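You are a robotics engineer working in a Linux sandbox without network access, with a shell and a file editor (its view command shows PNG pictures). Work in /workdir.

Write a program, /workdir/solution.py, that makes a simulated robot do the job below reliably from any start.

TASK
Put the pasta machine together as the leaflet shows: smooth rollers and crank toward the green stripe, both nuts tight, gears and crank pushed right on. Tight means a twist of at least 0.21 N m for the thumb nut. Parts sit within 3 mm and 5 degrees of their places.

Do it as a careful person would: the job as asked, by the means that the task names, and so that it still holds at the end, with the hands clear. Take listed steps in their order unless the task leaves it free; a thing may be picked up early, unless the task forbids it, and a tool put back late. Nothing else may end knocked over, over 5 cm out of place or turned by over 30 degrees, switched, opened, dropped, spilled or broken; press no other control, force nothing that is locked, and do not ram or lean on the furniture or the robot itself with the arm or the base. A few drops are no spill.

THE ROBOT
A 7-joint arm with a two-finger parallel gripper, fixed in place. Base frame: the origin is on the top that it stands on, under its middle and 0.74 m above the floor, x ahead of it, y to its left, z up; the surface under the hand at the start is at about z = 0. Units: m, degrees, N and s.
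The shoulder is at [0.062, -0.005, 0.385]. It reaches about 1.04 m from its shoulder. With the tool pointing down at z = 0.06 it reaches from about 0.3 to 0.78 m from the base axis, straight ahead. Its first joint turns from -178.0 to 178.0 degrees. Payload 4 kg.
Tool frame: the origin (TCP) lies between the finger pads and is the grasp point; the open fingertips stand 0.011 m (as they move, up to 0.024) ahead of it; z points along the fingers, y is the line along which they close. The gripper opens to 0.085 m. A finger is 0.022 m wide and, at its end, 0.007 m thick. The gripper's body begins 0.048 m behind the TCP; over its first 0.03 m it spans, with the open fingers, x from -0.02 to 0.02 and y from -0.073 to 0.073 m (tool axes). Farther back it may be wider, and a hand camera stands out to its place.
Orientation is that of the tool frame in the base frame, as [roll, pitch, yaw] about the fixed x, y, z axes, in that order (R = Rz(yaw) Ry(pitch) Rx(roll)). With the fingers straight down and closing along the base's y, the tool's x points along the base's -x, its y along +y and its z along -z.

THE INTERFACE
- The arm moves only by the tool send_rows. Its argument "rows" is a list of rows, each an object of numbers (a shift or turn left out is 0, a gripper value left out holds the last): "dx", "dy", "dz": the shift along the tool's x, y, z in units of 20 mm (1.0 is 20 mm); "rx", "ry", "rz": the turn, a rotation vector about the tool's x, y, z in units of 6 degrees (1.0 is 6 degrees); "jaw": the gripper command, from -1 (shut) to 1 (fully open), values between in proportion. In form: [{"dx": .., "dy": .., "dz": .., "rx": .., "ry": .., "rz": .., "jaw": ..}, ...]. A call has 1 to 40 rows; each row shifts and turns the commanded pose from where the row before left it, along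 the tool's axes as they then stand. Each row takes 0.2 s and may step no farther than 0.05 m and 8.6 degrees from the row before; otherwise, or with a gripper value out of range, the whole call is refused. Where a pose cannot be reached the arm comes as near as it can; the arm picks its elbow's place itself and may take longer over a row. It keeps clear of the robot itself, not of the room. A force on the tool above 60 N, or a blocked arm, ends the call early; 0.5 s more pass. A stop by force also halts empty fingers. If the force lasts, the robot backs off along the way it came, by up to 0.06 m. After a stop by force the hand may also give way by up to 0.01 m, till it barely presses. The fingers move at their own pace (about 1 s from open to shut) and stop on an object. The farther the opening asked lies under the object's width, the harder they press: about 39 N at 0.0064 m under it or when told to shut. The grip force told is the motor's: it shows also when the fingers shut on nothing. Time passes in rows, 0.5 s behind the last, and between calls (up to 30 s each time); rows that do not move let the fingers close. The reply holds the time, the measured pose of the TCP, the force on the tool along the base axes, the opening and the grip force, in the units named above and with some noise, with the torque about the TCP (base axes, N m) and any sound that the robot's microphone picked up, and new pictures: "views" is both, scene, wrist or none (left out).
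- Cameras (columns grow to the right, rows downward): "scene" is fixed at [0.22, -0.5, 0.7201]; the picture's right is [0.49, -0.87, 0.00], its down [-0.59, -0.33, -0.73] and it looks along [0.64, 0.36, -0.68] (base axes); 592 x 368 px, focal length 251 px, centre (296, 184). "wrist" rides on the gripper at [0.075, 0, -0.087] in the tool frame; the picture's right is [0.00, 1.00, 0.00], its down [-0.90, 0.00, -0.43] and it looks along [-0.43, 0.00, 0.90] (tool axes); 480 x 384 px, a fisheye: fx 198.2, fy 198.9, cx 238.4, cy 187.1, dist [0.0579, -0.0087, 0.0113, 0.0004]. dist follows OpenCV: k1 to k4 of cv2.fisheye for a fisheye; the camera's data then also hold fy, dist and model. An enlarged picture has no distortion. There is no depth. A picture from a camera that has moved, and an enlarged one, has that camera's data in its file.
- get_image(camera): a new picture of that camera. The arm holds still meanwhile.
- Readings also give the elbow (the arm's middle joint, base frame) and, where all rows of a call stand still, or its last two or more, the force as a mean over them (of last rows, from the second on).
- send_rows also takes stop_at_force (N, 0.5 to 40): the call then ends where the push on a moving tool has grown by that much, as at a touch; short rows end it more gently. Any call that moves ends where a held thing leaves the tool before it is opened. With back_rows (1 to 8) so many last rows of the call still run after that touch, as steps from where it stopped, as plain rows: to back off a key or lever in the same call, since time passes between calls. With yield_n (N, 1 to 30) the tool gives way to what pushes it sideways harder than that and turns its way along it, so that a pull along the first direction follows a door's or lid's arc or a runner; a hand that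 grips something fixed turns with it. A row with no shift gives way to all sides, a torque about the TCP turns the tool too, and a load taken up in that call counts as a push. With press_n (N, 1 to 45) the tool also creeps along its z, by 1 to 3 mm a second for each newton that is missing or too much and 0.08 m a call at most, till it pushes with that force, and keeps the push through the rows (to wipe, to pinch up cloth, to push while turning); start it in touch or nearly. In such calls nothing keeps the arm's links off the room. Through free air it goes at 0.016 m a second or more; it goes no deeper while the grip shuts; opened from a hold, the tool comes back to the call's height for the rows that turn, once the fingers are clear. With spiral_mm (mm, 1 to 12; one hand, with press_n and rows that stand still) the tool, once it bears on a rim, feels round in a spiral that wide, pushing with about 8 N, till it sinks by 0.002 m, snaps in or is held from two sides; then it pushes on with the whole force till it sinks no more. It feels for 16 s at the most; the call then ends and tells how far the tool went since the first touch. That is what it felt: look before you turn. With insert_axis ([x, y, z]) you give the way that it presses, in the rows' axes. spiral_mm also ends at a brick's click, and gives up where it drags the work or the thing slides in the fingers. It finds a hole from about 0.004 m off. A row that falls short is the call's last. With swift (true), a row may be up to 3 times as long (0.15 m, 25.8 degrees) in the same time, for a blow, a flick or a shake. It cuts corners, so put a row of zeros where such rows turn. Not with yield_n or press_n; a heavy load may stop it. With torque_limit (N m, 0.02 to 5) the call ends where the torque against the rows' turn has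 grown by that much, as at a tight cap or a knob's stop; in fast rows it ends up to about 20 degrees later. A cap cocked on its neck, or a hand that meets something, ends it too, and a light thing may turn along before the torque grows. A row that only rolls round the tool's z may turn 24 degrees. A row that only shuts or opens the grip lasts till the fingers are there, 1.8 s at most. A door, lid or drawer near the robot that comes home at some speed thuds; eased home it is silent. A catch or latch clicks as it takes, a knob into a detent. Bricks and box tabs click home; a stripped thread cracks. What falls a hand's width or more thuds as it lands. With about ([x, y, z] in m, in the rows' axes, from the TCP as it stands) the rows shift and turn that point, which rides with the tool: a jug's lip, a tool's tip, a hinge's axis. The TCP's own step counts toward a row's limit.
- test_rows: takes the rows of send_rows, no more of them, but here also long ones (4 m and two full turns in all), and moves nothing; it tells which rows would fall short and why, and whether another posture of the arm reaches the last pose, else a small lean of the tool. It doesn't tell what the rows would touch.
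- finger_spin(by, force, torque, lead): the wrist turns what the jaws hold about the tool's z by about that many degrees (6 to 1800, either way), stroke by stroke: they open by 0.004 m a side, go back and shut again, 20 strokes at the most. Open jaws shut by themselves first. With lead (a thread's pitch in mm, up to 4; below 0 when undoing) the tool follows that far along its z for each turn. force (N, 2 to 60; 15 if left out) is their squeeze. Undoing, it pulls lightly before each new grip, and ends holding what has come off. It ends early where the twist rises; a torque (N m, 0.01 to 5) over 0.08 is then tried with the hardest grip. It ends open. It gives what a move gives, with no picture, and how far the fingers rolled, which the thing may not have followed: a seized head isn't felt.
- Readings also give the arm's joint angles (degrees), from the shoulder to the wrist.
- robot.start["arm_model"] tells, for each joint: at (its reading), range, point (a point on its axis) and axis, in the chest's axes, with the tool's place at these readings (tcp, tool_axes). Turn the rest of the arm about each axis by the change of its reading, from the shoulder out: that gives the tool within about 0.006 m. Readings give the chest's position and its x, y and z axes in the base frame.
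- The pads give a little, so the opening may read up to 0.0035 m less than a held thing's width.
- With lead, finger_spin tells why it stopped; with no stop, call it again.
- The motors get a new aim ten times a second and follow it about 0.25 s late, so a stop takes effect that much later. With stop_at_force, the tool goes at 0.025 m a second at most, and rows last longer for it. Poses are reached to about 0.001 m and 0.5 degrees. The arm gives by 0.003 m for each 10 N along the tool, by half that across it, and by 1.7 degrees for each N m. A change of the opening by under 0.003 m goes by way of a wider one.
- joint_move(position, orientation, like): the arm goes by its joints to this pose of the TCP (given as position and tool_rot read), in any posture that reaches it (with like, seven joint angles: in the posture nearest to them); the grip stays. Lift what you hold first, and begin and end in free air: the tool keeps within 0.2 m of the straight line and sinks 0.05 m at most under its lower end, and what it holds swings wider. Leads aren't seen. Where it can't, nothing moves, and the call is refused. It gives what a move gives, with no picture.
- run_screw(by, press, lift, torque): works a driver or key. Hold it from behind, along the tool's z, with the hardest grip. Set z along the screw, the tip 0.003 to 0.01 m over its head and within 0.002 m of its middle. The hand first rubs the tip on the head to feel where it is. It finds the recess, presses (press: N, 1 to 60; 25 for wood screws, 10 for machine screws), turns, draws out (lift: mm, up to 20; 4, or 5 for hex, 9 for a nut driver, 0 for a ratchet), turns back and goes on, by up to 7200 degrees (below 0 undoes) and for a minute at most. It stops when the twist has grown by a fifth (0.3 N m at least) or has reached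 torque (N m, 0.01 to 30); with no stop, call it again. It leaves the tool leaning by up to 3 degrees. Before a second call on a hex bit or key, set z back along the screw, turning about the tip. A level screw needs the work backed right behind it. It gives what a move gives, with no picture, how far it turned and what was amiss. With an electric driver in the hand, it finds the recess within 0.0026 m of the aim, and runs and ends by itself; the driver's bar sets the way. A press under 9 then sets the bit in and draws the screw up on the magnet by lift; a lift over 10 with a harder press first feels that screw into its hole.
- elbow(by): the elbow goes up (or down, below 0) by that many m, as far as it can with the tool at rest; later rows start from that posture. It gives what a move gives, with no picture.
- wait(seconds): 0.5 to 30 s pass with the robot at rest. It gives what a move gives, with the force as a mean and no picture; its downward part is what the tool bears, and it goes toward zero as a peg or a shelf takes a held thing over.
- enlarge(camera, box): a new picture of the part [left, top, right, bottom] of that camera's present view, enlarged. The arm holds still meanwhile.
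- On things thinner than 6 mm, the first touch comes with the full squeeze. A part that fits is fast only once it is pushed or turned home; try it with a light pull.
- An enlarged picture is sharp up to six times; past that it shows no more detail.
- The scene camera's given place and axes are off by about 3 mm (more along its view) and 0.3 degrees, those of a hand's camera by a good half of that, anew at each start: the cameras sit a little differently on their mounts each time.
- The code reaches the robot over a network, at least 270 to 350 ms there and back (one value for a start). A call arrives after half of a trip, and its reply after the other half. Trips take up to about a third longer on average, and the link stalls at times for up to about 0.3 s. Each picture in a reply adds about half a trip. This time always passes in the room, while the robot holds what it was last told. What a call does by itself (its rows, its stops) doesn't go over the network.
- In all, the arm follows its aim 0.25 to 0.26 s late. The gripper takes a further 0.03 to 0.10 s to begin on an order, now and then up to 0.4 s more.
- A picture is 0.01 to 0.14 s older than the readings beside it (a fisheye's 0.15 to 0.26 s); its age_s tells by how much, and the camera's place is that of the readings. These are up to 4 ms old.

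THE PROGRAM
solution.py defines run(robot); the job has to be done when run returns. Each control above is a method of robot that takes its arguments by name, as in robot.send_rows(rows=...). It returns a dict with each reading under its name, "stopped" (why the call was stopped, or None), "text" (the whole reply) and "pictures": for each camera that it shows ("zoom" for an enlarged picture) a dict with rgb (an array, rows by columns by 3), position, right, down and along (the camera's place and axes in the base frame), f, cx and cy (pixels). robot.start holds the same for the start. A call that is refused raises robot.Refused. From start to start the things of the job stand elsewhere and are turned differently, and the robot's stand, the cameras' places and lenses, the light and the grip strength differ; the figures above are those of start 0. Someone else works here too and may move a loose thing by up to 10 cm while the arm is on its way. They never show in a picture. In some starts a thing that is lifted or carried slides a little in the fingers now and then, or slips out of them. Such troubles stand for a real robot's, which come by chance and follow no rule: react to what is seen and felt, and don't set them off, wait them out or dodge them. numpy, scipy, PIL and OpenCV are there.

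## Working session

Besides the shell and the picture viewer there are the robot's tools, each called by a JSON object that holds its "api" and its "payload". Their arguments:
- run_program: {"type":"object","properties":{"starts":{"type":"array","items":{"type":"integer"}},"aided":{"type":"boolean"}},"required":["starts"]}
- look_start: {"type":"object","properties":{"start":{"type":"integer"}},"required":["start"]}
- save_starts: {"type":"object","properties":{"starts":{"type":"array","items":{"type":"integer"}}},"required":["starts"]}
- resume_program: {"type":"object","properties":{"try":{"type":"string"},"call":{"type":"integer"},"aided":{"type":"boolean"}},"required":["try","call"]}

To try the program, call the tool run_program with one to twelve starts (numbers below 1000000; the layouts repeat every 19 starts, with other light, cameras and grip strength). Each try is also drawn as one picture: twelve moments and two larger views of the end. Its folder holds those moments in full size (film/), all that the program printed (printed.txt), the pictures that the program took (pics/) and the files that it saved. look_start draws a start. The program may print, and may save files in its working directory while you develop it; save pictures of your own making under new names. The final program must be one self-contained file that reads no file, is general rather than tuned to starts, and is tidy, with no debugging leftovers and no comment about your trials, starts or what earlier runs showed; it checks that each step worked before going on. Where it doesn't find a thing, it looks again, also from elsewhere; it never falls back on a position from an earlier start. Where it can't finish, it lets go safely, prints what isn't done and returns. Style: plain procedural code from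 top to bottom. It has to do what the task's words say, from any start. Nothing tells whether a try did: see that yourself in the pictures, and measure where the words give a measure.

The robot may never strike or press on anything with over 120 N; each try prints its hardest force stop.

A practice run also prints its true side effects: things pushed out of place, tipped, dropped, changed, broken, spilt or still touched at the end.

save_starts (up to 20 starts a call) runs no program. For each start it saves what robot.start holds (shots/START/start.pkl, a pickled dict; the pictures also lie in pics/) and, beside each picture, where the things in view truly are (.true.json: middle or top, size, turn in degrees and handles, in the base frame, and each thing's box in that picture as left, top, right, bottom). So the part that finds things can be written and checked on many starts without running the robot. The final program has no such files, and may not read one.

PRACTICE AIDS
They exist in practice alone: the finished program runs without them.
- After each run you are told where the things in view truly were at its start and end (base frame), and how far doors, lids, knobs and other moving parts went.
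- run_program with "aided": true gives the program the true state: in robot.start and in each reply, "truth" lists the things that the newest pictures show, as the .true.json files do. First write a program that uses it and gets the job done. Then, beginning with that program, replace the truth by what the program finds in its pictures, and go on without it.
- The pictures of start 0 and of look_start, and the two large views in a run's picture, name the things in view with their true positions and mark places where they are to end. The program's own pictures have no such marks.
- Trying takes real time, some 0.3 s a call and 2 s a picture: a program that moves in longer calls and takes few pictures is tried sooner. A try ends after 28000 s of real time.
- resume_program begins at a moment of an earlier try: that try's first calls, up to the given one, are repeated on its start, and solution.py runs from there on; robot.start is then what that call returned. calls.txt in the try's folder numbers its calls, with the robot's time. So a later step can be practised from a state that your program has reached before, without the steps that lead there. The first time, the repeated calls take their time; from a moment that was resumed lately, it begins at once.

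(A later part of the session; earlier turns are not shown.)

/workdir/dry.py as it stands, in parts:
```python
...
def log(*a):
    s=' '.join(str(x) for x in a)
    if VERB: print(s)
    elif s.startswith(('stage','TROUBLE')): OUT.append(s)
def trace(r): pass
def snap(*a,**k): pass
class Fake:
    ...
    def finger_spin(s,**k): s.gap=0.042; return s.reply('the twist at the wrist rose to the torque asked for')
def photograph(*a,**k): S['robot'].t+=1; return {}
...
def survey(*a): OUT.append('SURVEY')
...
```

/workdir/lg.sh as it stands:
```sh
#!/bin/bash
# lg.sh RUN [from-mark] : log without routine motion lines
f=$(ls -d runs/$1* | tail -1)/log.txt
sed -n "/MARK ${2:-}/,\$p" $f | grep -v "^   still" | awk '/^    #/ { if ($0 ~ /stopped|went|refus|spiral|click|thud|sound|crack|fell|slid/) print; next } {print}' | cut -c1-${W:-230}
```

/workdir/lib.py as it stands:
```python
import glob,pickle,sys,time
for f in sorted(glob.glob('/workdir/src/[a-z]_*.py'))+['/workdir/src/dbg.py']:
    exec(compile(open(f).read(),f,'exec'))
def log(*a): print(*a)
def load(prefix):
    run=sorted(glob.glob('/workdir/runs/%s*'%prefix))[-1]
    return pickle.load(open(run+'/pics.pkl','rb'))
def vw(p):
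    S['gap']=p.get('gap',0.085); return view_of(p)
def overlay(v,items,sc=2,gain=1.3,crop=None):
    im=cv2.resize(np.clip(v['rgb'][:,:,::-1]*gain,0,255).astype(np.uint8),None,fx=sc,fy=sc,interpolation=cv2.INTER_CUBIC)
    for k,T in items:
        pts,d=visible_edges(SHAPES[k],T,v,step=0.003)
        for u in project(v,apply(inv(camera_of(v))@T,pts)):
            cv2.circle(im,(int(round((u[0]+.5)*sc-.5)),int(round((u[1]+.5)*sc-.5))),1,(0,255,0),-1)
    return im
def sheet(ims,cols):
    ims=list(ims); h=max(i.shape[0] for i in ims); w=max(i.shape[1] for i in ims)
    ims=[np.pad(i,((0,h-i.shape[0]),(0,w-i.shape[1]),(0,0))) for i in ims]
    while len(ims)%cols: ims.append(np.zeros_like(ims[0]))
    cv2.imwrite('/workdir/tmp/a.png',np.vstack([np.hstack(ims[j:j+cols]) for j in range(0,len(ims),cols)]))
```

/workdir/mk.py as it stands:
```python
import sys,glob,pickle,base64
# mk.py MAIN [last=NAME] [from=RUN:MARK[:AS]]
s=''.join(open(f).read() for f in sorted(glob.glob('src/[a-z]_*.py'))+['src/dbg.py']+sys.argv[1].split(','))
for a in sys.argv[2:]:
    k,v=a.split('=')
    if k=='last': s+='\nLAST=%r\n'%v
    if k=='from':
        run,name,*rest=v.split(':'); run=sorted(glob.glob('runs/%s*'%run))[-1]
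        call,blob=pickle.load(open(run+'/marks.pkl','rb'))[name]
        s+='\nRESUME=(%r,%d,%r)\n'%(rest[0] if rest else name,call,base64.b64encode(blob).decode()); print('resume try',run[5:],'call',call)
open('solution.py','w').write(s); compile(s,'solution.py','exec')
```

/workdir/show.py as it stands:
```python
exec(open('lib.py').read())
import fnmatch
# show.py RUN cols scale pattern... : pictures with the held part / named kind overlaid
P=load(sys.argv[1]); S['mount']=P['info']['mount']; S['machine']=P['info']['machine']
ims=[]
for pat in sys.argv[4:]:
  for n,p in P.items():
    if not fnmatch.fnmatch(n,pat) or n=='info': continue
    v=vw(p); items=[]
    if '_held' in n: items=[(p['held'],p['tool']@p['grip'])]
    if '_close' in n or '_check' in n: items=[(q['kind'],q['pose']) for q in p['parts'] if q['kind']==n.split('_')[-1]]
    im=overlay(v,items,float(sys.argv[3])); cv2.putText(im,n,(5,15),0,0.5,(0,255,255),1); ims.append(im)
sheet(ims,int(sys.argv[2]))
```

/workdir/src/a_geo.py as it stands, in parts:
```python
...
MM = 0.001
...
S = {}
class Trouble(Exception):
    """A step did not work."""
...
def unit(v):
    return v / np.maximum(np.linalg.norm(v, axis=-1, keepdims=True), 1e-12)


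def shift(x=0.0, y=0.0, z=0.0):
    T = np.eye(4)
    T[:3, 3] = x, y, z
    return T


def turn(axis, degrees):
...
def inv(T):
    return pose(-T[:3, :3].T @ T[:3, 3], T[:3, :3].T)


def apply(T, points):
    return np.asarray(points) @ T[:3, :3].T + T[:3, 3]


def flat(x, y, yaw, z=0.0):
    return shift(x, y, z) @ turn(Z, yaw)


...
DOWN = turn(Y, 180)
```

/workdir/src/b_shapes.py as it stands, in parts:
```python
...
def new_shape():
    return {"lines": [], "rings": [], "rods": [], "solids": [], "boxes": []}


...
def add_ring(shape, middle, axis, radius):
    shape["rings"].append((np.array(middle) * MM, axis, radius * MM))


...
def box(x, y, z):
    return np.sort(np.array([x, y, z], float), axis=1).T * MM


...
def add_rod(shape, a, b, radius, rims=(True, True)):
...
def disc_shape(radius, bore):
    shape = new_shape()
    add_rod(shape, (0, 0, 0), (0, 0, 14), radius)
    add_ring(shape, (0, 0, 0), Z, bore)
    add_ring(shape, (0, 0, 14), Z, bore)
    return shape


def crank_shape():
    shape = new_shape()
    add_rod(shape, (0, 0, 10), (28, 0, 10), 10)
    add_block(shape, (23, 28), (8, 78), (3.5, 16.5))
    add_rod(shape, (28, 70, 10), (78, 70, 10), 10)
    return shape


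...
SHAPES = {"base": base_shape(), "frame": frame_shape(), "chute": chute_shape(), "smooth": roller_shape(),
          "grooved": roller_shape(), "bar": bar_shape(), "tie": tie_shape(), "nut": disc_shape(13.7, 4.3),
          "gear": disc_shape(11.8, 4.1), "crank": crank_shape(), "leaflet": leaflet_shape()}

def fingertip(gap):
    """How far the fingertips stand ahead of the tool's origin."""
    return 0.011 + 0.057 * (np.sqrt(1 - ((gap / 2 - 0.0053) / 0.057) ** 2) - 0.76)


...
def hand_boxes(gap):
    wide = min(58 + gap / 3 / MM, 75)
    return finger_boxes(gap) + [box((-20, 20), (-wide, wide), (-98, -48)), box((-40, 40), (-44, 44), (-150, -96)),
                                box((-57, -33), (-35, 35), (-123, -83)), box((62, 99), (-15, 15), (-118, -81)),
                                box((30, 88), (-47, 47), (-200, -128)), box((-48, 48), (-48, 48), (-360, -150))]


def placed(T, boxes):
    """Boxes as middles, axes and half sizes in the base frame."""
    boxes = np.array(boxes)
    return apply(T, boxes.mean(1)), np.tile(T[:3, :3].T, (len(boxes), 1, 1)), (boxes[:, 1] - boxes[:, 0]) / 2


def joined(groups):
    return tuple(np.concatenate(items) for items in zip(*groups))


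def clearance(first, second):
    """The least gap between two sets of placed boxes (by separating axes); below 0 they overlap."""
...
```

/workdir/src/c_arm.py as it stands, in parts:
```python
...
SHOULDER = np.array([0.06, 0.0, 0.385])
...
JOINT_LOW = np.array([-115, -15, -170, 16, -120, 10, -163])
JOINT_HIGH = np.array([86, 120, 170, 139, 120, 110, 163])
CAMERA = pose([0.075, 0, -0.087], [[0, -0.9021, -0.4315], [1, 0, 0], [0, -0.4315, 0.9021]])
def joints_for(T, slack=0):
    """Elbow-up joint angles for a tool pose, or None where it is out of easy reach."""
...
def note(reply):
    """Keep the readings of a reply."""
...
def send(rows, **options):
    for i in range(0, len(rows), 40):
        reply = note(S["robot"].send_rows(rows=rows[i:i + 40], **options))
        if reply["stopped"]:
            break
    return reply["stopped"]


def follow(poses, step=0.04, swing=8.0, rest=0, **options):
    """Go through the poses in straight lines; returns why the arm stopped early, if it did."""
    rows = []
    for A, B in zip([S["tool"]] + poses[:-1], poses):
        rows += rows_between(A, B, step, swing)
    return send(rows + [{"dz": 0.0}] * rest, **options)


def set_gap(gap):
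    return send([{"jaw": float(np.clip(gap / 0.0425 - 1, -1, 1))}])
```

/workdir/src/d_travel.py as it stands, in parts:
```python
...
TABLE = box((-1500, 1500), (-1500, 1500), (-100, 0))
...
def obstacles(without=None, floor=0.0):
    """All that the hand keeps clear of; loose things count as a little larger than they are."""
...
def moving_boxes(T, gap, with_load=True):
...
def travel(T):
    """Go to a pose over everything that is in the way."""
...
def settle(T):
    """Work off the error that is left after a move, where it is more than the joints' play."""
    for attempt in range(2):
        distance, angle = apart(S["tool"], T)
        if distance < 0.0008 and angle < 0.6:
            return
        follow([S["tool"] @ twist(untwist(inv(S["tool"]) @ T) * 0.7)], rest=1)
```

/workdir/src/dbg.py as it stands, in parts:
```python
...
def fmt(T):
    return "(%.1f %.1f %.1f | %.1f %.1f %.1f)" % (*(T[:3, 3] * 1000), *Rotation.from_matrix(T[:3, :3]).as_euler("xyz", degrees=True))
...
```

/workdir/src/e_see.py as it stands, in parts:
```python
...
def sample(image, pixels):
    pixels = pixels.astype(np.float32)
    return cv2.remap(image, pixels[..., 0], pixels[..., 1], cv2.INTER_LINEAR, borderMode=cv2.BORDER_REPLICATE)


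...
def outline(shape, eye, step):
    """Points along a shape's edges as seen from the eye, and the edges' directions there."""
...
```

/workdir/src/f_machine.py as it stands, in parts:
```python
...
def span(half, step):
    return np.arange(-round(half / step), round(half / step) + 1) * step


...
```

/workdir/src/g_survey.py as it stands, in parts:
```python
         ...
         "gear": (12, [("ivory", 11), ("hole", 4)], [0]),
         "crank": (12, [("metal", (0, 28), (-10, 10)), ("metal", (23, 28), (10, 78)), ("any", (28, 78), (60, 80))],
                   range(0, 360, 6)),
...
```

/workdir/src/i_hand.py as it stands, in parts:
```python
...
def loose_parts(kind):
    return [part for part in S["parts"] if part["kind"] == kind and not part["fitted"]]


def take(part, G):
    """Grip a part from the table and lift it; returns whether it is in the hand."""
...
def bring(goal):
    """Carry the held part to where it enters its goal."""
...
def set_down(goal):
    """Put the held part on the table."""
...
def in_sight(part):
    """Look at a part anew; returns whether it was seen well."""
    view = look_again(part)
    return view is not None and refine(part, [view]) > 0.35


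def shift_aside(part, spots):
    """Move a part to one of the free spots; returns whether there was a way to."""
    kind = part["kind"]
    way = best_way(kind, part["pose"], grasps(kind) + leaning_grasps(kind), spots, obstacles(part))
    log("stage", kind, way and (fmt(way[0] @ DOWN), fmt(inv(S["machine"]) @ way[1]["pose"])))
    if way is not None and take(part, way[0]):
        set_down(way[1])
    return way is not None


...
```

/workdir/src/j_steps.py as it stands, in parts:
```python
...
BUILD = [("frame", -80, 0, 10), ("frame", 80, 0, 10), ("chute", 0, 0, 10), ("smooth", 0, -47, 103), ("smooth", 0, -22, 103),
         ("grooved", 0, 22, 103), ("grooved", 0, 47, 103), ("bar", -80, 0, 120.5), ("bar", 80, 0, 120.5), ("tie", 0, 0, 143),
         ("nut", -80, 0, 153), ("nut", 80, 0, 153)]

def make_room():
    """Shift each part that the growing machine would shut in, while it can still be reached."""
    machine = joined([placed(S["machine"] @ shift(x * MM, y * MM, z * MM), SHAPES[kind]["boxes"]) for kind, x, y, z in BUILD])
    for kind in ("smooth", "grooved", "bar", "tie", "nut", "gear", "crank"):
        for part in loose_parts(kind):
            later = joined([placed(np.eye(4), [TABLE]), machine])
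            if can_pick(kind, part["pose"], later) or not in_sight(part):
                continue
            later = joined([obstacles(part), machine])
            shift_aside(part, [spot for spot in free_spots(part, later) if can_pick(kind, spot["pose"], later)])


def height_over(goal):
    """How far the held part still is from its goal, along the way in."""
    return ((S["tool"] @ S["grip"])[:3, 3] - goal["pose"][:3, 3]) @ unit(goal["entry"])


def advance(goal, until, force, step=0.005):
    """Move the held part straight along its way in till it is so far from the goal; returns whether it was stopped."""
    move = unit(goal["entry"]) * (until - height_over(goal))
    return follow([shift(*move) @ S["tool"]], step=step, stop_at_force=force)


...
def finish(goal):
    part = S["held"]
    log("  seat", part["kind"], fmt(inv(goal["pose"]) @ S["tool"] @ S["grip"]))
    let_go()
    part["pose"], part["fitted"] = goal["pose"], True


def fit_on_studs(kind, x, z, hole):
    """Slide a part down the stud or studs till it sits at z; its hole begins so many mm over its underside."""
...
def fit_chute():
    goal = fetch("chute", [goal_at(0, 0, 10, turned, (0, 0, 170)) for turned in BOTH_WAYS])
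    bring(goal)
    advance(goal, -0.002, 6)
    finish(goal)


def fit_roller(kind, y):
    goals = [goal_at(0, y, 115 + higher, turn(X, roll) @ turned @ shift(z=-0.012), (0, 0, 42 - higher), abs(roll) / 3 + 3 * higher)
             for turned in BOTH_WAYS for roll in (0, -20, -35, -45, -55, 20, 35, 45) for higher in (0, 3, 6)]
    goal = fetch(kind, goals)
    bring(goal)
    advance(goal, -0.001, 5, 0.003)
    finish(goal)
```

```bash
cd /workdir && python3 - <<'EOF'
import re
def sub(f,a,b):
    s=open(f).read(); assert s.count(a)==1,(f,a,s.count(a)); open(f,'w').write(s.replace(a,b))
sub('src/c_arm.py','JOINT_HIGH = np.array([86, 120, 170, 139, 120, 110, 163])','JOINT_HIGH = np.array([86, 120, 170, 142, 120, 113, 163])')
sub('src/b_shapes.py','''def crank_shape():''','''def wheel_shape():
    """A gear that stands on its rim."""
    shape = new_shape()
    add_rod(shape, (-7, 0, 12), (7, 0, 12), 11.8)
    for side in (-1, 1):
        add_ring(shape, (7 * side, 0, 12), X, 4.1)
    return shape


def crank_shape():''')
sub('src/b_shapes.py','"gear": disc_shape(11.8, 4.1), "crank"','"gear": disc_shape(11.8, 4.1), "wheel": wheel_shape(), "crank"')
sub('src/g_survey.py','''         "crank": (12,''','''         "wheel": (16, [("ivory", (-7, 7), (-11, 11))], range(0, 180, 15)),
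         "crank": (12,'''.replace('(16,','(20,'))
EOF
cat > src/h_plan.py <<'EOF'


# ---------------------------------------------------------------- choosing how to hold a part
# A grasp is the tool's pose in the part's axes. It tilts about the line along which the fingers close and leans across it.

WIDTHS = {"frame": 0.016, "chute": 0.012, "smooth": 0.024, "grooved": 0.024, "bar": 0.016, "tie": 0.018, "nut": 0.028,
          "gear": 0.024, "wheel": 0.024, "crank": 0.02}
TILTS = (0, 10, -10, 20, -20, 30, -30, 38, -38, 45, -45, 52, -52)
BACK, OPEN, FLOOR = 0.06, 0.008, 1.6
PAD = np.stack(np.meshgrid(span(0.011, 0.001), [0], np.arange(-0.03, 0.0005, 0.001)), -1).reshape(-1, 3)
ON_RIM = shift(z=0.012) @ turn(Y, 90) @ shift(z=-0.007)


def pinch(kind, x, yaw, tilt, low, high, lean=0):
    """A grasp on two flat sides, with the pads bearing between two heights (mm) round x."""
    G = turn(Z, yaw) @ turn(X, lean) @ DOWN @ turn(Y, tilt)
    pad = apply(G, PAD)
    rise = low * MM - pad[:, 2].min() + abs(G[2, 1]) * ((WIDTHS[kind] + OPEN) / 2 + 0.007)
    bearing = pad[pad[:, 2] + rise <= max(high * MM, pad[:, 2].min() + rise)].mean(0)
    return shift(x * MM - bearing[0], -bearing[1], rise) @ G @ shift(z=-fingertip(WIDTHS[kind]))


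def clasp(kind, x, y, yaw, tilt, lean, past):
    """A grasp on something round that lies along x, with the fingertips about so many mm past its axis; or None."""
    radius = WIDTHS[kind] / 2
    G = turn(Z, yaw) @ DOWN @ turn(Y, tilt)
    pad = apply(G, PAD)
    slant = 0.008 * abs(G[0, 2])
    deep = min(past * MM + slant, radius - FLOOR * MM - (radius + OPEN / 2 + 0.007) * abs(np.sin(np.radians(lean))))
    if deep < 0.0035 + slant / 2:
        return None
    rise = -deep - pad[:, 2].min()
    bearing = pad[np.abs(pad[:, 2] + rise) < 0.001].mean(0)
    return shift(x * MM, y * MM, radius) @ turn(X, lean) @ shift(-bearing[0], 0, rise) @ G @ shift(z=-fingertip(WIDTHS[kind]))


def tipping(yaw, tilt):
    """A slanting grasp on a gear that keeps the fingers off the table, lying as well as on its rim."""
    G = DOWN @ turn(Y, tilt)
    sine, cosine = np.abs(G[[0, 2], 2])
    tip = shift(np.sign(G[0, 2]) * (12 - FLOOR - 11 * cosine) * MM, 0, (FLOOR + 11 * sine) * MM)
    return turn(Z, yaw) @ tip @ G @ shift(z=-fingertip(WIDTHS["gear"]))


def grasps(kind):
    """The ways to hold a part so that it can be fitted, each with a cost, the cheapest first."""
    ways = []
    for tilt in TILTS:
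        for yaw in (0, 180):
            if kind == "frame":
                ways += [(abs(tilt) + low - 100, pinch(kind, 0, yaw + 90, tilt, low, 124)) for low in (100, 108)]
            elif kind == "bar":
                ways.append((abs(tilt), pinch(kind, 0, yaw + 90, tilt, 14.8, 22.5)))
            elif kind == "tie":
                ways.append((abs(tilt), pinch(kind, 0, yaw, tilt, FLOOR, 10)))
            elif kind == "chute":
                ways += [(abs(tilt) + abs(x), pinch(kind, x, yaw, tilt, 47, 62)) for x in (0, -12, 12, -24, 24)]
            elif kind in ("smooth", "grooved"):
                ways += [(abs(tilt) + abs(lean) + 7 - past, clasp(kind, 0, 0, yaw, tilt, lean, past))
                         for lean in (0, -9, 9) for past in (6, 4)]
            elif kind == "nut" and abs(tilt) <= 10 or kind == "gear":
                ways += [(abs(tilt), pinch(kind, 0, yaw + more, tilt, FLOOR, 14)) for more in range(0, 180, 20)]
            elif kind == "wheel" and tilt == 0:
                ways += [(0, clasp(kind, x, 0, yaw, 0, 0, 5)) for x in (-11.5, 11.5)]
            elif kind == "crank" and tilt == 0:
                ways += [(abs(lean), clasp(kind, 10, 0, yaw, 0, lean, 5)) for lean in (0, -9, 9)]
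    return sorted((way for way in ways if way[1] is not None), key=lambda way: way[0])


def shifting_grasps(kind):
    """All the ways to hold a part that only has to go to another spot of the table."""
    sides = {"tie": (0, 1.3, 10), "bar": (90, 10, 22.5), "frame": (90, 100, 124)}
    ways = grasps(kind)
    for tilt in TILTS:
        for yaw in (0, 180):
            if kind in sides:
                turned, low, high = sides[kind]
                ways += [(40 + 3 * abs(lean) + abs(tilt), pinch(kind, 0, yaw + turned, tilt, low, high, lean))
                         for lean in (6, -6, 11, -11)]
            elif kind == "nut":
                ways += [(abs(tilt), pinch(kind, 0, yaw + more, tilt, FLOOR, 14)) for more in range(0, 180, 20)]
            elif kind == "wheel":
                ways.append((abs(tilt), clasp(kind, 0, 0, yaw, tilt, 0, 6)))
            elif kind == "crank":
                ways += [(abs(tilt) + 2 * abs(lean), clasp(kind, 54, 70, yaw, tilt, lean, 6)) for lean in (0, -9, 9)]
                ways.append((abs(tilt) + 5, shift(x=0.0255) @ pinch("plate", 0, yaw + 90, tilt, 3, 16.5) if False else None))
            elif kind in ("smooth", "grooved"):
                ways += [(abs(tilt) + 30, clasp(kind, x, 0, yaw, tilt, lean, 6)) for x in (-25, 25) for lean in (0, -9, 9)]
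    return sorted((way for way in ways if way[1] is not None), key=lambda way: way[0])


def room_for(poses, gap, world):
    """The least clearance of the empty hand at the poses, or -1 where the arm cannot take one of them."""
    if any(joints_for(T) is None for T in poses):
        return -1
    room = 0.04
    for T in poses:
        room = min(room, clearance(moving_boxes(T, gap, False), world))
        if room < 0.001:
            break
    return room


def room_to_pick(kind, place, G, world):
    T = place @ G
    own = placed(place, SHAPES[kind]["boxes"])
    way_in = [T, T @ shift(z=-0.015), T @ shift(z=-0.035), T @ shift(z=-BACK), shift(z=0.025) @ T]
    room = room_for(way_in, WIDTHS[kind] + OPEN, world)
    if room < 0.001 or kind != "chute":
        return room
    return min(room, clearance(placed(T, hand_boxes(WIDTHS[kind] + OPEN)), own))


def room_to_put(kind, goal, G, world):
    T = goal["pose"] @ G
    way_in = [shift(*(goal["entry"] * k)) @ T for k in (0, 0.15, 0.5, 1)] + [T @ shift(z=-0.02), T @ shift(z=-0.04)]
    return room_for(way_in, WIDTHS[kind] + 0.006, world)


def best_way(kind, place, ways, goals, world):
    """The cheapest grasp and goal with room at both ends, as (grasp, goal), or None."""
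    pairs = sorted(((cost + goal["cost"], i, j) for i, (cost, G) in enumerate(ways) for j, goal in enumerate(goals)))
    at_pick, best = {}, None
    for cost, i, j in pairs:
        if best is not None and cost >= best[0]:
            break
        if i not in at_pick:
            at_pick[i] = room_to_pick(kind, place, ways[i][1], world)
        if at_pick[i] < 0.001:
            continue
        room = room_to_put(kind, goals[j], ways[i][1], world)
        if room >= 0.001:
            wrists = [abs(joints_for(T @ ways[i][1])[6]) for T in (place, goals[j]["pose"])]
            cost += max(0.003 - min(room, at_pick[i]), 0) * 2000 + max(max(wrists) - 130, 0) / 8
            if best is None or cost < best[0]:
                best = cost, ways[i][1], goals[j]
    return None if best is None else best[1:]


def can_pick(kind, place, ways, world):
    return any(room_to_pick(kind, place, G, world) >= 0.001 for cost, G in ways)


def suited(kind, goals, world):
    """The grasps with which a part can be brought to one of the goals."""
    return [(cost, G) for cost, G in grasps(kind) if any(room_to_put(kind, goal, G, world) >= 0.001 for goal in goals)]


def goal_at(x, y, z, turned, entry, cost=0.0):
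    """A place on the machine (mm, its axes) and the way back out of it, from where the part is brought in."""
    return {"pose": S["machine"] @ shift(x * MM, y * MM, z * MM) @ turned, "cost": cost,
            "entry": S["machine"][:3, :3] @ np.array(entry) * MM}


def room_on_table(points, world):
    """How far each point of the table is from the nearest thing and from the table's front edge."""
    room = apply(inv(S["machine"]), points)[..., 1] + 0.245
    for middle, axes, half in zip(*world):
        if middle[2] > 0:
            beyond = np.abs((points - middle * [1, 1, 0]) @ axes.T) - half
            room = np.minimum(room, np.linalg.norm(np.maximum(beyond, 0), axis=-1))
    return room


def free_spots(kind, near, ways, world, count=40):
    """Goals on the open table, within easy reach, from which a part can be taken anew in one of the ways."""
    x, y = np.meshgrid(span(0.5, 0.005), span(0.3, 0.005))
    room = room_on_table(apply(S["machine"], np.dstack([x, y, 0 * x])), world).astype(np.float32)
    rim = outline(SHAPES[kind], Z, 0.01)[0] * [1, 1, 0]
    spots = np.stack(np.meshgrid(span(0.42, 0.02), span(0.2, 0.02), [0]), -1).reshape(-1, 3)
    middles = apply(S["machine"], spots + rim.mean(0) * 0)
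    out = np.linalg.norm(middles[:, :2] - SHOULDER[:2], axis=1)
    options = []
    for yaw in range(0, 360, 30):
        points = spots[:, None] + apply(turn(Z, yaw), rim - rim.mean(0))
        least = sample(room, (points[..., :2] + [0.5, 0.3]) / 0.005).min(1)
        costs = 250 * np.maximum(0.07 - least, 0) + 40 * np.abs(out - 0.46) + 10 * np.linalg.norm(middles - near, axis=1)
        options += [(costs[i], yaw, i) for i in np.nonzero((least > 0.018) & (out > 0.33) & (out < 0.66))[0]]
    goals, tried = [], []
    for cost, yaw, i in sorted(options):
        if len(goals) < count and len(tried) < 4 * count:
            if all(yaw != other or np.linalg.norm(spots[i] - spot) > 0.06 for other, spot in tried):
                tried.append((yaw, spots[i]))
                T = S["machine"] @ flat(*spots[i, :2], yaw) @ shift(*-rim.mean(0))
                if can_pick(kind, T, ways, world):
                    goals.append({"pose": T, "entry": Z * 0.03, "cost": cost})
    return goals
EOF
python3 - <<'EOF'
def sub(f,a,b):
    s=open(f).read(); assert s.count(a)==1,(f,a,s.count(a)); open(f,'w').write(s.replace(a,b))
sub('/workdir/src/h_plan.py','''                ways.append((abs(tilt) + 5, shift(x=0.0255) @ pinch("plate", 0, yaw + 90, tilt, 3, 16.5) if False else None))\n''','')
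sub('/workdir/src/h_plan.py','spots + rim.mean(0) * 0','spots')
s=open('/workdir/src/i_hand.py').read()
s=s[:s.index('def shift_aside')]+'''def shift_aside(part, ways, world):
    """Move a part to a free spot from which it can be taken in one of the ways; returns whether that could be tried."""
    kind = part["kind"]
    way = best_way(kind, part["pose"], shifting_grasps(kind), free_spots(kind, part["pose"][:3, 3], ways, world), obstacles(part))
    log("stage", kind, way and (fmt(way[0] @ DOWN), fmt(inv(S["machine"]) @ way[1]["pose"])))
    if way is not None and take(part, way[0]):
        set_down(way[1])
    return way is not None


def draw_nearer(part):
    """Slide the chute over the table by its fin, between leaning, open fingers; returns whether that could be tried."""
    world = obstacles(part)
    inward = np.sign(apply(inv(part["pose"]), SHOULDER)[1])
    for lean in (15, 22, 29, 36):
        for tilt in (0, 15, -15, 30, -30):
            for yaw in (0, 180):
                gap = 0.024 + lean * 0.0002
                G = shift(z=0.044 + gap / 2 * np.sin(np.radians(lean)) + 0.011 * abs(np.sin(np.radians(tilt))))
                G = G @ turn(X, -inward * lean) @ turn(Z, yaw) @ DOWN @ turn(Y, tilt) @ shift(z=-fingertip(gap))
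                G = shift(y=-inward * 0.006 * np.tan(np.radians(lean))) @ G
                for far in (0.15, 0.12, 0.09, 0.06, 0.03):
                    way = [part["pose"] @ shift(y=inward * k) for k in np.arange(0, far + 0.001, 0.03)]
                    hands = [T @ G for T in way] + [T @ G @ shift(z=-BACK) for T in (way[0], way[-1])]
                    if room_for(hands, gap, world) < 0.004:
                        continue
                    if min(clearance(placed(shift(z=0.02) @ T, [box((-64, 64), (-55, 55), (0, 0))]), world) for T in way) < 0.005:
                        continue
                    log("stage drag", lean, tilt, far)
                    set_gap(gap)
                    travel(way[0] @ G @ shift(z=-BACK))
                    if not follow([way[0] @ G], step=0.005, stop_at_force=5):
                        follow([way[-1] @ G], step=0.005, stop_at_force=12)
                        part["pose"] = shift(*(S["tool"] - way[0] @ G)[:2, 3]) @ part["pose"]
                    follow([S["tool"] @ shift(z=-0.04)], step=0.012)
                    return True
    return False


def stand_up(part, ways):
    """Tip a gear onto its rim at a free spot; returns whether that could be tried."""
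    world = obstacles(part)
    spots = free_spots("wheel", part["pose"][:3, 3], ways, world)
    best = None
    for tilt, cost in ((-50, 0), (-44, 4), (40, 12), (46, 12)):
        for yaw in range(0, 360, 20):
            room = room_to_pick("gear", part["pose"], tipping(yaw, tilt), world)
            if room < 0.001:
                continue
            T = part["pose"] @ tipping(yaw, tilt)
            q = joints_for(T)
            near = clearance(moving_boxes(T, WIDTHS["gear"] + OPEN, False), tuple(item[1:] for item in world))
            effort = cost + max(0.02 - near, 0) * 1000 + abs(q[4]) / 10 + max(abs(q[6]) - 90, 0) / 8
            rim = ON_RIM @ turn(Z, 180 * (tipping(0, tilt)[0, 2] < 0) - yaw)
            for spot in spots:
                if best is not None and effort + spot["cost"] >= best[0]:
                    break
                goal = dict(spot, pose=spot["pose"] @ rim)
                if room_to_put("gear", goal, tipping(yaw, tilt), world) >= 0.001:
                    end = joints_for(goal["pose"] @ tipping(yaw, tilt))
                    total = effort + spot["cost"] + np.abs(end - q).max() / 15
                    if best is None or total < best[0]:
                        best = total, tipping(yaw, tilt), goal, spot["pose"]
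    log("stand", best and (fmt(best[1] @ DOWN), fmt(inv(S["machine"]) @ best[3])))
    if best is not None and take(part, best[1]):
        set_down(best[2])
        part["kind"], part["pose"] = "wheel", best[3]
    return best is not None


def fetch(kind, goals):
    """Take a part of a kind so that it can go to one of the goals, by way of a free spot if need be; returns that goal."""
    awkward = []
    for attempt in range(10):
        parts = loose_parts(kind) + (loose_parts("gear") if kind == "wheel" else [])
        parts.sort(key=lambda part: (part["kind"] != kind, np.linalg.norm(part["pose"][:2, 3] - goals[0]["pose"][:2, 3])))
        parts = [part for part in parts if not any(part is other for other in awkward)]
        if not parts or not in_sight(parts[0]):
            survey(0.02 * (attempt % 3))
            continue
        part, world = parts[0], obstacles(parts[0])
        way = best_way(kind, part["pose"], grasps(kind), goals, world) if part["kind"] == kind else None
        log("plan", kind, fmt(inv(S["machine"]) @ part["pose"]), way and (fmt(way[0] @ DOWN), fmt(inv(S["machine"]) @ way[1]["pose"])))
        if way is not None:
            if take(part, way[0]):
                return way[1]
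            continue
        ways = suited(kind, goals, world)
        if part["kind"] == "gear":
            tried = stand_up(part, ways) or shift_aside(part, grasps("gear"), world)
        else:
            tried = shift_aside(part, ways, world) or kind == "chute" and draw_nearer(part)
        if not tried:
            awkward.append(part)
    raise Trouble("it could not be taken")
'''
open('/workdir/src/i_hand.py','w').write(s)
s=open('/workdir/src/j_steps.py').read()
a=s.index('def make_room'); b=s.index('def height_over')
s=s[:a]+'''def make_room(step):
    """Shift each part that the next one on the machine would shut in, while it can still be reached."""
    built = [placed(S["machine"] @ shift(x * MM, y * MM, z * MM), SHAPES[kind]["boxes"]) for kind, x, y, z in BUILD]
    ground = [placed(np.eye(4), [TABLE]), placed(S["machine"], SHAPES["base"]["boxes"])]
    for kind in sorted({kind for kind, *place in BUILD[step + 1:]} | {"gear", "crank"}):
        ways = [way for way in shifting_grasps(kind) if way[0] < 55]
        for part in loose_parts(kind):
            now, then = (can_pick(kind, part["pose"], ways, joined(ground + built[:n])) for n in (step, step + 1))
            if now and not then and in_sight(part):
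                shift_aside(part, grasps(kind), joined([obstacles(part)] + built))


'''+s[b:]
s+='''

def fit_nut(x):
    goal = fetch("nut", [goal_at(x, 0, 153, turn(Z, yaw), (0, 0, 25)) for yaw in range(0, 360, 20)])
    bring(goal)
    advance(goal, 0.005, 4, 0.001)
    log("  nut over", height_over(goal))
    part = S["held"]
    for attempt in range(4):
        reply = note(S["robot"].finger_spin(by=1800, force=20, torque=0.3, lead=1.25))
        log("  nut over", height_over(goal), reply["stopped"])
        if reply["stopped"]:
            break
    S["held"] = None
    follow([S["tool"] @ shift(z=-0.04)], step=0.012)
    part["pose"], part["fitted"] = goal["pose"], True


def push_home(side, y, face, gap, force):
    """Push along a shaft with the sides of the fingers, from outside a face that is so many mm from the middle."""
    world = obstacles()
    for yaw in (0, 180) if side > 0 else (180, 0):
        poses = [S["machine"] @ shift(side * (face + 11 + out) * MM, y * MM, 0.108) @ turn(Z, yaw) @ DOWN @ shift(z=-fingertip(gap))
                 for out in (5, -25)]
        if all(joints_for(T) is not None for T in poses):
            break
    set_gap(gap)
    travel(shift(z=0.035) @ poses[0])
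    follow([poses[0]], step=0.005, rest=1, stop_at_force=6)
    settle(poses[0])
    follow([poses[1]], step=0.001, stop_at_force=force)
    reached = side * apply(inv(S["machine"]), S["tool"][:3, 3])[0] / MM - 11
    log("  pushed to", reached)
    return reached


def fit_gear(y):
    goals = [goal_at(-115 + depth, y, 115, turn(X, roll) @ turned @ shift(z=-0.012), (-depth - 10, 0, 0), abs(roll) / 5 - 3 * depth)
             for turned in BOTH_WAYS for roll in (0, 20, -20, 28, -28) for depth in (6, 10)]
    goal = fetch("wheel", goals)
    bring(goal)
    return goal


def fit_crank():
    goals = [goal_at(108 - depth, -47, 115, turn(X, roll) @ shift(z=-0.01), (depth + 10, 0, 0), abs(roll) / 5 - 3 * depth)
             for roll in (10, 16, 22, 28, 34) for depth in (12, 17)]
    goal = fetch("crank", goals)
    bring(goal)
    return goal
'''
open('/workdir/src/j_steps.py','w').write(s)
s=open('/workdir/m1.py').read()
a=s.index('STEPS = '); b=s.index('def run')
s=s[:a]+'''def step_for(k):
    def step():
        kind, x, y, z = BUILD[k]
        make_room(k)
        if kind == "chute": fit_chute()
        elif kind == "nut": fit_nut(x)
        elif kind in ("smooth", "grooved"): fit_roller(kind, y)
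        else: fit_on_studs(kind, x, z, 13.5 * (kind == "bar"))
    return step
def dry_gear(y):
    goal = fit_gear(y); follow([goal["pose"] @ inv(S["grip"])]); finish(goal)
    log("stage g%d/%d" % (round(np.degrees(np.arcsin(goal["pose"][2, 1]))), round(np.linalg.norm(goal["entry"]) * 1000 - 10)))
    push_home(-1, y, 116, 0.012, 20); follow([shift(z=0.04) @ S["tool"] @ shift()])
def dry_crank():
    goal = fit_crank(); follow([goal["pose"] @ inv(S["grip"])]); finish(goal)
    log("stage c%d/%d" % (round(np.degrees(np.arcsin(goal["pose"][2, 1]))), round(np.linalg.norm(goal["entry"]) * 1000 - 10)))
NAMES = "frame1 frame2 chute roller1 roller2 roller3 roller4 bar1 bar2 tie nut1 nut2".split()
STEPS = [("setup", setup)] + [(n, step_for(k)) for k, n in enumerate(NAMES)]


'''+s[b:]
open('/workdir/m1.py','w').write(s)
open('/workdir/x0.py','w').write('''
def dry_gear(y):
    goal = fit_gear(y); follow([goal["pose"] @ inv(S["grip"])]); finish(goal)
    log("stage g%d/%d" % (round(np.degrees(np.arcsin(goal["pose"][2, 1]))), round(np.linalg.norm(goal["entry"]) * 1000 - 10)))
STEPS += [("gear%d" % i, (lambda y: lambda: dry_gear(y))(y)) for i, y in enumerate((-47, -22, 22, 47))] + [("crank", dry_crank)]
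''')
s=open('/workdir/dry.py').read()
s=s.replace("elif s.startswith(('stage','TROUBLE'))","elif s.startswith(('stage','TROUBLE','stand None'))")
open('/workdir/dry.py','w').write(s)
EOF
(python3 dry.py m1.py,x0.py "range(0,19,2)" > tmp/d0.txt 2>&1 &); python3 dry.py m1.py,x0.py "range(1,19,2)" > tmp/d1.txt 2>&1; sleep 30; cat tmp/d0.txt tmp/d1.txt | sed 's/stage //g'
```

```text
0 cpu 54 sim 1348 calls 546 chute: chute None; drag; chute | gear0: g0/6 | gear1: stand None; gear; TROUBLE it could not be taken | gear1 slow 25 | gear2: g0/6 | gear3: stand None; gear; TROUBLE it could not be taken | gear3 slow 15 | crank: crank; c28/17
2 cpu 40 sim 1257 calls 514 gear0: g0/6 | gear1: stand None; gear; TROUBLE it could not be taken | gear1 slow 15 | gear2: g0/6 | gear3: stand None; gear; TROUBLE it could not be taken | gear3 slow 14 | crank: c22/17
4 cpu 51 sim 1310 calls 539 nut2: nut | gear0: g0/6 | gear1: stand None; gear; TROUBLE it could not be taken | gear1 slow 23 | gear2: g0/6 | gear3: stand None; gear; TROUBLE it could not be taken | gear3 slow 19 | crank: crank; c28/17
6 cpu 60 sim 1323 calls 540 roller1: tie | gear0: g0/6 | gear1: stand None; gear; TROUBLE it could not be taken | gear1 slow 28 | gear2: g0/6 | gear3: stand None; gear; TROUBLE it could not be taken | gear3 slow 17 | crank: crank; c28/17
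8 cpu 70 sim 1344 calls 544 nut1: nut | gear0: g0/6 | gear1: stand None; gear; TROUBLE it could not be taken | gear1 slow 29 | gear2: g0/6 | gear3: stand None; gear; TROUBLE it could not be taken | gear3 slow 20 | crank: crank; c28/17
10 cpu 72 sim 1267 calls 504 chute: chute None; SURVEY; TROUBLE it could not be taken | roller1: tie | gear0: g0/6 | gear1: stand None; gear; TROUBLE it could not be taken | gear1 slow 29 | gear2: g0/6 | gear3: stand None; gear; TROUBLE it could not be taken | gear3 slow 27 | crank: crank None; SURVEY; TROUBLE it could not be taken
12 cpu 91 sim 1639 calls 615 chute: chute None; drag; TROUBLE it could not be taken | chute slow 9 | roller1: tie | roller4: grooved | roller4 slow 11 | bar1: bar | gear0: g0/6 | gear1: stand None; gear; TROUBLE it could not be taken | gear1 slow 26 | gear2: g0/6 | gear3: stand None; gear; TROUBLE it could not be taken | gear3 slow 28 | crank: c22/17
14 cpu 64 sim 1374 calls 562 chute: chute None; drag | roller1: tie | roller2: smooth | gear0: g0/6 | gear1: stand None; gear; TROUBLE it could not be taken | gear1 slow 25 | gear2: g0/6 | gear3: stand None; gear; TROUBLE it could not be taken | gear3 slow 17 | crank: crank; c34/17
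16 cpu 44 sim 1276 calls 526 gear0: g0/6 | gear1: stand None; gear; TROUBLE it could not be taken | gear1 slow 18 | gear2: g0/6 | gear3: stand None; gear; TROUBLE it could not be taken | gear3 slow 16 | crank: crank; c28/17
1 cpu 50 sim 1261 calls 513 chute: chute None; SURVEY; TROUBLE it could not be taken | roller1: tie | gear0: g0/6 | gear1: stand None; gear; TROUBLE it could not be taken | gear1 slow 19 | gear2: g0/6 | gear3: stand None; gear; TROUBLE it could not be taken | gear3 slow 17 | crank: c34/17
3 cpu 39 sim 1323 calls 540 roller1: tie | gear0: g0/6 | gear1: stand None; gear; TROUBLE it could not be taken | gear1 slow 16 | gear2: g0/6 | gear3: stand None; gear; TROUBLE it could not be taken | gear3 slow 10 | crank: crank; c28/17
5 cpu 54 sim 1272 calls 513 gear0: g0/6 | gear1: stand None; gear; TROUBLE it could not be taken | gear1 slow 19 | gear2: g0/6 | gear3: stand None; gear; TROUBLE it could not be taken | gear3 slow 27 | crank: c22/17
7 cpu 70 sim 1328 calls 546 chute: chute None; drag | roller4: bar | gear0: g0/6 | gear1: stand None; gear; TROUBLE it could not be taken | gear1 slow 29 | gear2: g0/6 | gear3: stand None; gear; TROUBLE it could not be taken | gear3 slow 26 | crank: crank; c28/17
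9 cpu 57 sim 1321 calls 551 roller1: tie | nut2: nut | gear0: g0/6 | gear1: stand None; gear; TROUBLE it could not be taken | gear1 slow 21 | gear2: g0/6 | gear3: stand None; gear; TROUBLE it could not be taken | gear3 slow 20 | crank: crank; c28/17
11 cpu 82 sim 1378 calls 556 chute: chute | roller4: grooved | roller4 slow 12 | nut1: nut | gear0: g0/6 | gear1: stand None; gear; TROUBLE it could not be taken | gear1 slow 29 | gear2: g0/6 | gear3: stand None; gear; TROUBLE it could not be taken | gear3 slow 27 | crank: c22/17
13 cpu 51 sim 1228 calls 514 roller1: tie | gear0: g0/6 | gear1: stand None; gear; TROUBLE it could not be taken | gear1 slow 18 | gear2: g0/6 | gear3: stand None; gear; TROUBLE it could not be taken | gear3 slow 19 | crank: crank None; SURVEY; TROUBLE it could not be taken
15 cpu 57 sim 1304 calls 531 chute: chute None; drag | gear0: g0/6 | gear1: stand None; gear; TROUBLE it could not be taken | gear1 slow 21 | gear2: g0/6 | gear3: stand None; gear; TROUBLE it could not be taken | gear3 slow 19 | crank: crank; c34/17
17 cpu 69 sim 1278 calls 515 chute: chute None; SURVEY; TROUBLE it could not be taken | roller1: tie | roller4: grooved | roller4 slow 11 | gear0: g0/6 | gear1: stand None; gear; TROUBLE it could not be taken | gear1 slow 25 | gear2: g0/6 | gear3: stand None; gear; TROUBLE it could not be taken | gear3 slow 19 | crank: crank None; SURVEY; TROUBLE it could not be taken
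```

```bash
cd /workdir && cat > x2.py <<'EOF'


def x_off():
    part = S["held"]; S["held"] = None
    follow([S["tool"] @ shift(z=-0.04)], step=0.012)
    part["pose"], part["fitted"] = S["goal"]["pose"], True

def side_look(name, point, half=0.045):
    keep_before = photograph(apply(S["machine"], np.array(point) + half * np.array([[1, 1, 1], [-1, -1, -1], [1, -1, 1], [-1, 1, -1]])), name)

def x_gear_get():
    S["goal"] = fit_gear(-47)
    side_look("side", (-0.108, -0.047, 0.115), 0.025)

def x_gear_on():
    goal = S["goal"]
    log("over", height_over(goal))
    for k in range(3):
        st = advance(goal, 0.0, 3, 0.001)
        log("over", height_over(goal), st)
        if not st: break
        axis = S["tool"][:3, :3].T @ -unit(goal["entry"])
        send([{"dz": 0.0}] * 10, press_n=8, spiral_mm=3, insert_axis=axis.tolist())
        log("over", height_over(goal))
        if height_over(goal) < 0.001: break
    side_look("side", (-0.108, -0.047, 0.115), 0.025)
    finish(goal)
    side_look("side", (-0.108, -0.047, 0.115), 0.025)
    snap("gear", (-0.1, -0.047, 0.115), 0.06)

def x_gear_push():
    push_home(-1, -47, 116, 0.012, 6)
    snap("gear", (-0.1, -0.047, 0.115), 0.06)
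    for f in (10, 15, 20, 25, 30):
        follow([shift(*(S["machine"][:3, 0] * 0.015)) @ S["tool"]], step=0.001, stop_at_force=f)
        log("  pushed", f, apply(inv(S["machine"]), S["tool"][:3, 3])[0] / MM + 11)
    side_look("side", (-0.108, -0.047, 0.115), 0.025)
    follow([shift(*(S["machine"][:3, 0] * -0.02)) @ S["tool"]], step=0.005)
    follow([shift(z=0.04) @ S["tool"]])
    side_look("side", (-0.108, -0.047, 0.115), 0.025)

STEPS += [("x_off", x_off), ("gear_get", x_gear_get), ("gear_on", x_gear_on), ("gear_push", x_gear_push)]
EOF
python3 mk.py m1.py,x2.py from=012_start13:end:x_off
```

```text
resume try 012_start13 call 319
```

{"api": "resume_program", "payload": {"try": "012_start13", "call": 319, "aided": true}}

```text
start 13: the program ran to its end; ended at 1009 s after 76 calls; force stops 0; side effects: none; picture: runs/013_start13/film.png
truly, at the start (base frame, m): side frame middle [0.624, 0.069, 0.062], turned -178.0 degrees; bearing bar middle [0.707, 0.15, 0.011], turned 176.0 degrees; side frame middle [0.271, 0.082, 0.062], turned -178.0 degrees; bearing bar middle [0.501, -0.033, 0.011], turned 113.0 degrees; pasta chute middle [0.806, -0.028, 0.031], turned -57.0 degrees; smooth roller middle [0.753, 0.311, 0.012], turned 94.0 degrees; roller gear middle [0.522, 0.314, 0.007], turned 170.0 degrees; smooth roller middle [0.716, 0.25, 0.012], turned 92.0 degrees; roller gear middle [0.588, 0.299, 0.007], turned -177.0 degrees; grooved roller middle [0.133, 0.306, 0.012], turned 90.0 degrees; roller gear middle [0.442, 0.277, 0.007], turned -179.0 degrees; grooved roller middle [0.19, 0.245, 0.012], turned 92.0 degrees; roller gear middle [0.357, 0.288, 0.007], turned 176.0 degrees; tie bar middle [0.467, 0.233, 0.005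], turned 178.0 degrees; roller crank middle [0.182, 0.1, 0.01], turned 179.0 degrees; thumb nut middle [0.621, 0.17, 0.007], turned 99.0 degrees
truly, at the end (base frame, m): side frame middle [0.53, 0.115, 0.072], turned -180.0 degrees; bearing bar middle [0.37, 0.115, 0.132], turned 2.0 degrees; side frame middle [0.37, 0.115, 0.072], turned 180.0 degrees; bearing bar middle [0.53, 0.116, 0.132], turned 0.0 degrees; pasta chute middle [0.449, 0.115, 0.041], turned -180.0 degrees; smooth roller middle [0.449, 0.138, 0.115], turned 90.0 degrees; roller gear middle [0.522, 0.314, 0.007], turned 170.0 degrees; smooth roller middle [0.45, 0.162, 0.115], turned 90.0 degrees; roller gear middle [0.61, 0.256, 0.012], turned -150.0 degrees; grooved roller middle [0.451, 0.069, 0.115], turned 90.0 degrees; roller gear middle [0.442, 0.277, 0.007], turned -179.0 degrees; grooved roller middle [0.451, 0.093, 0.115], turned 90.0 degrees; roller gear middle [0.357, 0.288, 0.007], turned 176.0 degrees; tie bar middle [0.451, 0.115, 0.148], turned 180.0 degrees; roller crank middle [0.182, 0.1, 0.01], turned 179.0 degrees; thumb nut middle [0.53, 0.115, 0.16], turned 95.0 degrees
TROUBLE gear_get Trouble('it could not be taken')
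```

```bash
cd /workdir; W=220 ./lg.sh 013_start13 x_off | head -70
```

```text
== MARK x_off call 319 real 1228
== MARK gear_get call 321 real 1232
plan wheel (-138.8 -184.7 0.0 | 0.0 0.0 0.0) None
stand ('(-7.6 13.2 25.6 | 0.0 -50.0 -60.0)', '(-160.0 -140.0 0.0 | 0.0 0.0 -60.0)')
  close gear (-1.4 2.2 0.0 | 0.0 0.0 0.0) 0.39
  held gear (0.3 0.0 0.1 | 0.0 0.1 0.0) 0.54
    #338 t916 (-151.2 -155.8 30.4 | -0.0 39.9 -60.1) F [-0.6 -1.   0.6] M [ 0.02 -0.    0.  ] g24.1/22 q 59 78 33 62 7 56 -112 stopped in row 5: FORCE
plan wheel (-162.3 -141.1 0.0 | 0.0 0.0 -60.5) ('(-11.5 0.0 31.3 | 0.0 -0.0 0.0)', '(-109.0 -47.0 103.0 | 0.0 0.0 0.0)')
  close wheel (-0.3 0.2 0.0 | 0.0 0.0 -0.2) 0.29
plan wheel (-159.5 -139.8 0.0 | 0.0 0.0 -60.7) ('(-11.5 0.0 31.3 | 0.0 -0.0 0.0)', '(-109.0 -47.0 103.0 | 0.0 0.0 0.0)')
  close wheel (-0.4 -0.0 0.0 | 0.0 0.0 -1.7) 0.26
plan wheel (-162.4 -141.5 0.0 | 0.0 0.0 -60.2) ('(-11.5 0.0 31.3 | 0.0 -0.0 0.0)', '(-109.0 -47.0 103.0 | 0.0 0.0 0.0)')
  close wheel (-0.7 0.3 0.0 | 0.0 0.0 -0.3) 0.34
plan wheel (-159.4 -139.2 0.0 | 0.0 0.0 -60.7) ('(-11.5 0.0 31.3 | 0.0 -0.0 0.0)', '(-109.0 -47.0 103.0 | 0.0 0.0 0.0)')
  close wheel (-0.2 -0.0 0.0 | 0.0 0.0 0.6) 0.29
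plan wheel (-159.2 -139.5 0.0 | 0.0 0.0 -60.0) ('(-11.5 0.0 31.3 | 0.0 -0.0 0.0)', '(-109.0 -47.0 103.0 | 0.0 0.0 0.0)')
  close wheel (-0.4 -0.2 0.0 | 0.0 0.0 -0.3) 0.30
plan wheel (-162.1 -141.4 0.0 | 0.0 0.0 -59.9) ('(-11.5 0.0 31.3 | 0.0 -0.0 0.0)', '(-109.0 -47.0 103.0 | 0.0 0.0 0.0)')
  close wheel (-0.5 -0.0 0.0 | 0.0 0.0 0.1) 0.32
plan wheel (-162.4 -141.6 0.0 | 0.0 0.0 -60.4) ('(-11.5 0.0 31.3 | 0.0 -0.0 0.0)', '(-109.0 -47.0 103.0 | 0.0 0.0 0.0)')
  close wheel (-0.6 0.4 0.0 | 0.0 0.0 -0.6) 0.30
plan wheel (-159.4 -139.6 0.0 | 0.0 0.0 -60.4) ('(-11.5 0.0 31.3 | 0.0 -0.0 0.0)', '(-109.0 -47.0 103.0 | 0.0 0.0 0.0)')
  close wheel (-0.5 -0.1 0.0 | 0.0 0.0 0.2) 0.30
plan wheel (-162.7 -141.4 0.0 | 0.0 0.0 -60.2) ('(-11.5 0.0 31.3 | 0.0 -0.0 0.0)', '(-109.0 -47.0 103.0 | 0.0 0.0 0.0)')
  close wheel (-0.5 0.5 0.0 | 0.0 0.0 -0.2) 0.31
TROUBLE Traceback (most recent call last):
  File "solution.py", line 1622, in run
    step()
    ~~~~^^
  File "solution.py", line 1640, in x_gear_get
    S["goal"] = fit_gear(-47)
                ~~~~~~~~^^^^^
  File "solution.py", line 1520, in fit_gear
    goal = fetch("wheel", goals)
  File "solution.py", line 1405, in fetch
    raise Trouble("it could not be taken")
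<run_path>.Trouble: it could not be taken
```

```bash
cd /workdir && python3 show.py 013_start13 3 1.0 '*close_gear' '*held_gear' '00[5-9]_close_wheel' '005_again' '004_again'; python3 -c "
exec(open('lib.py').read()); print(list(load('013_start13'))[:12])"
```

```text
['001_after_x_off', '002_again', '003_close_gear', '004_held_gear', '005_again', '006_close_wheel', '007_again', '008_close_wheel', '009_again', '010_close_wheel', '011_again', '012_close_wheel']
```

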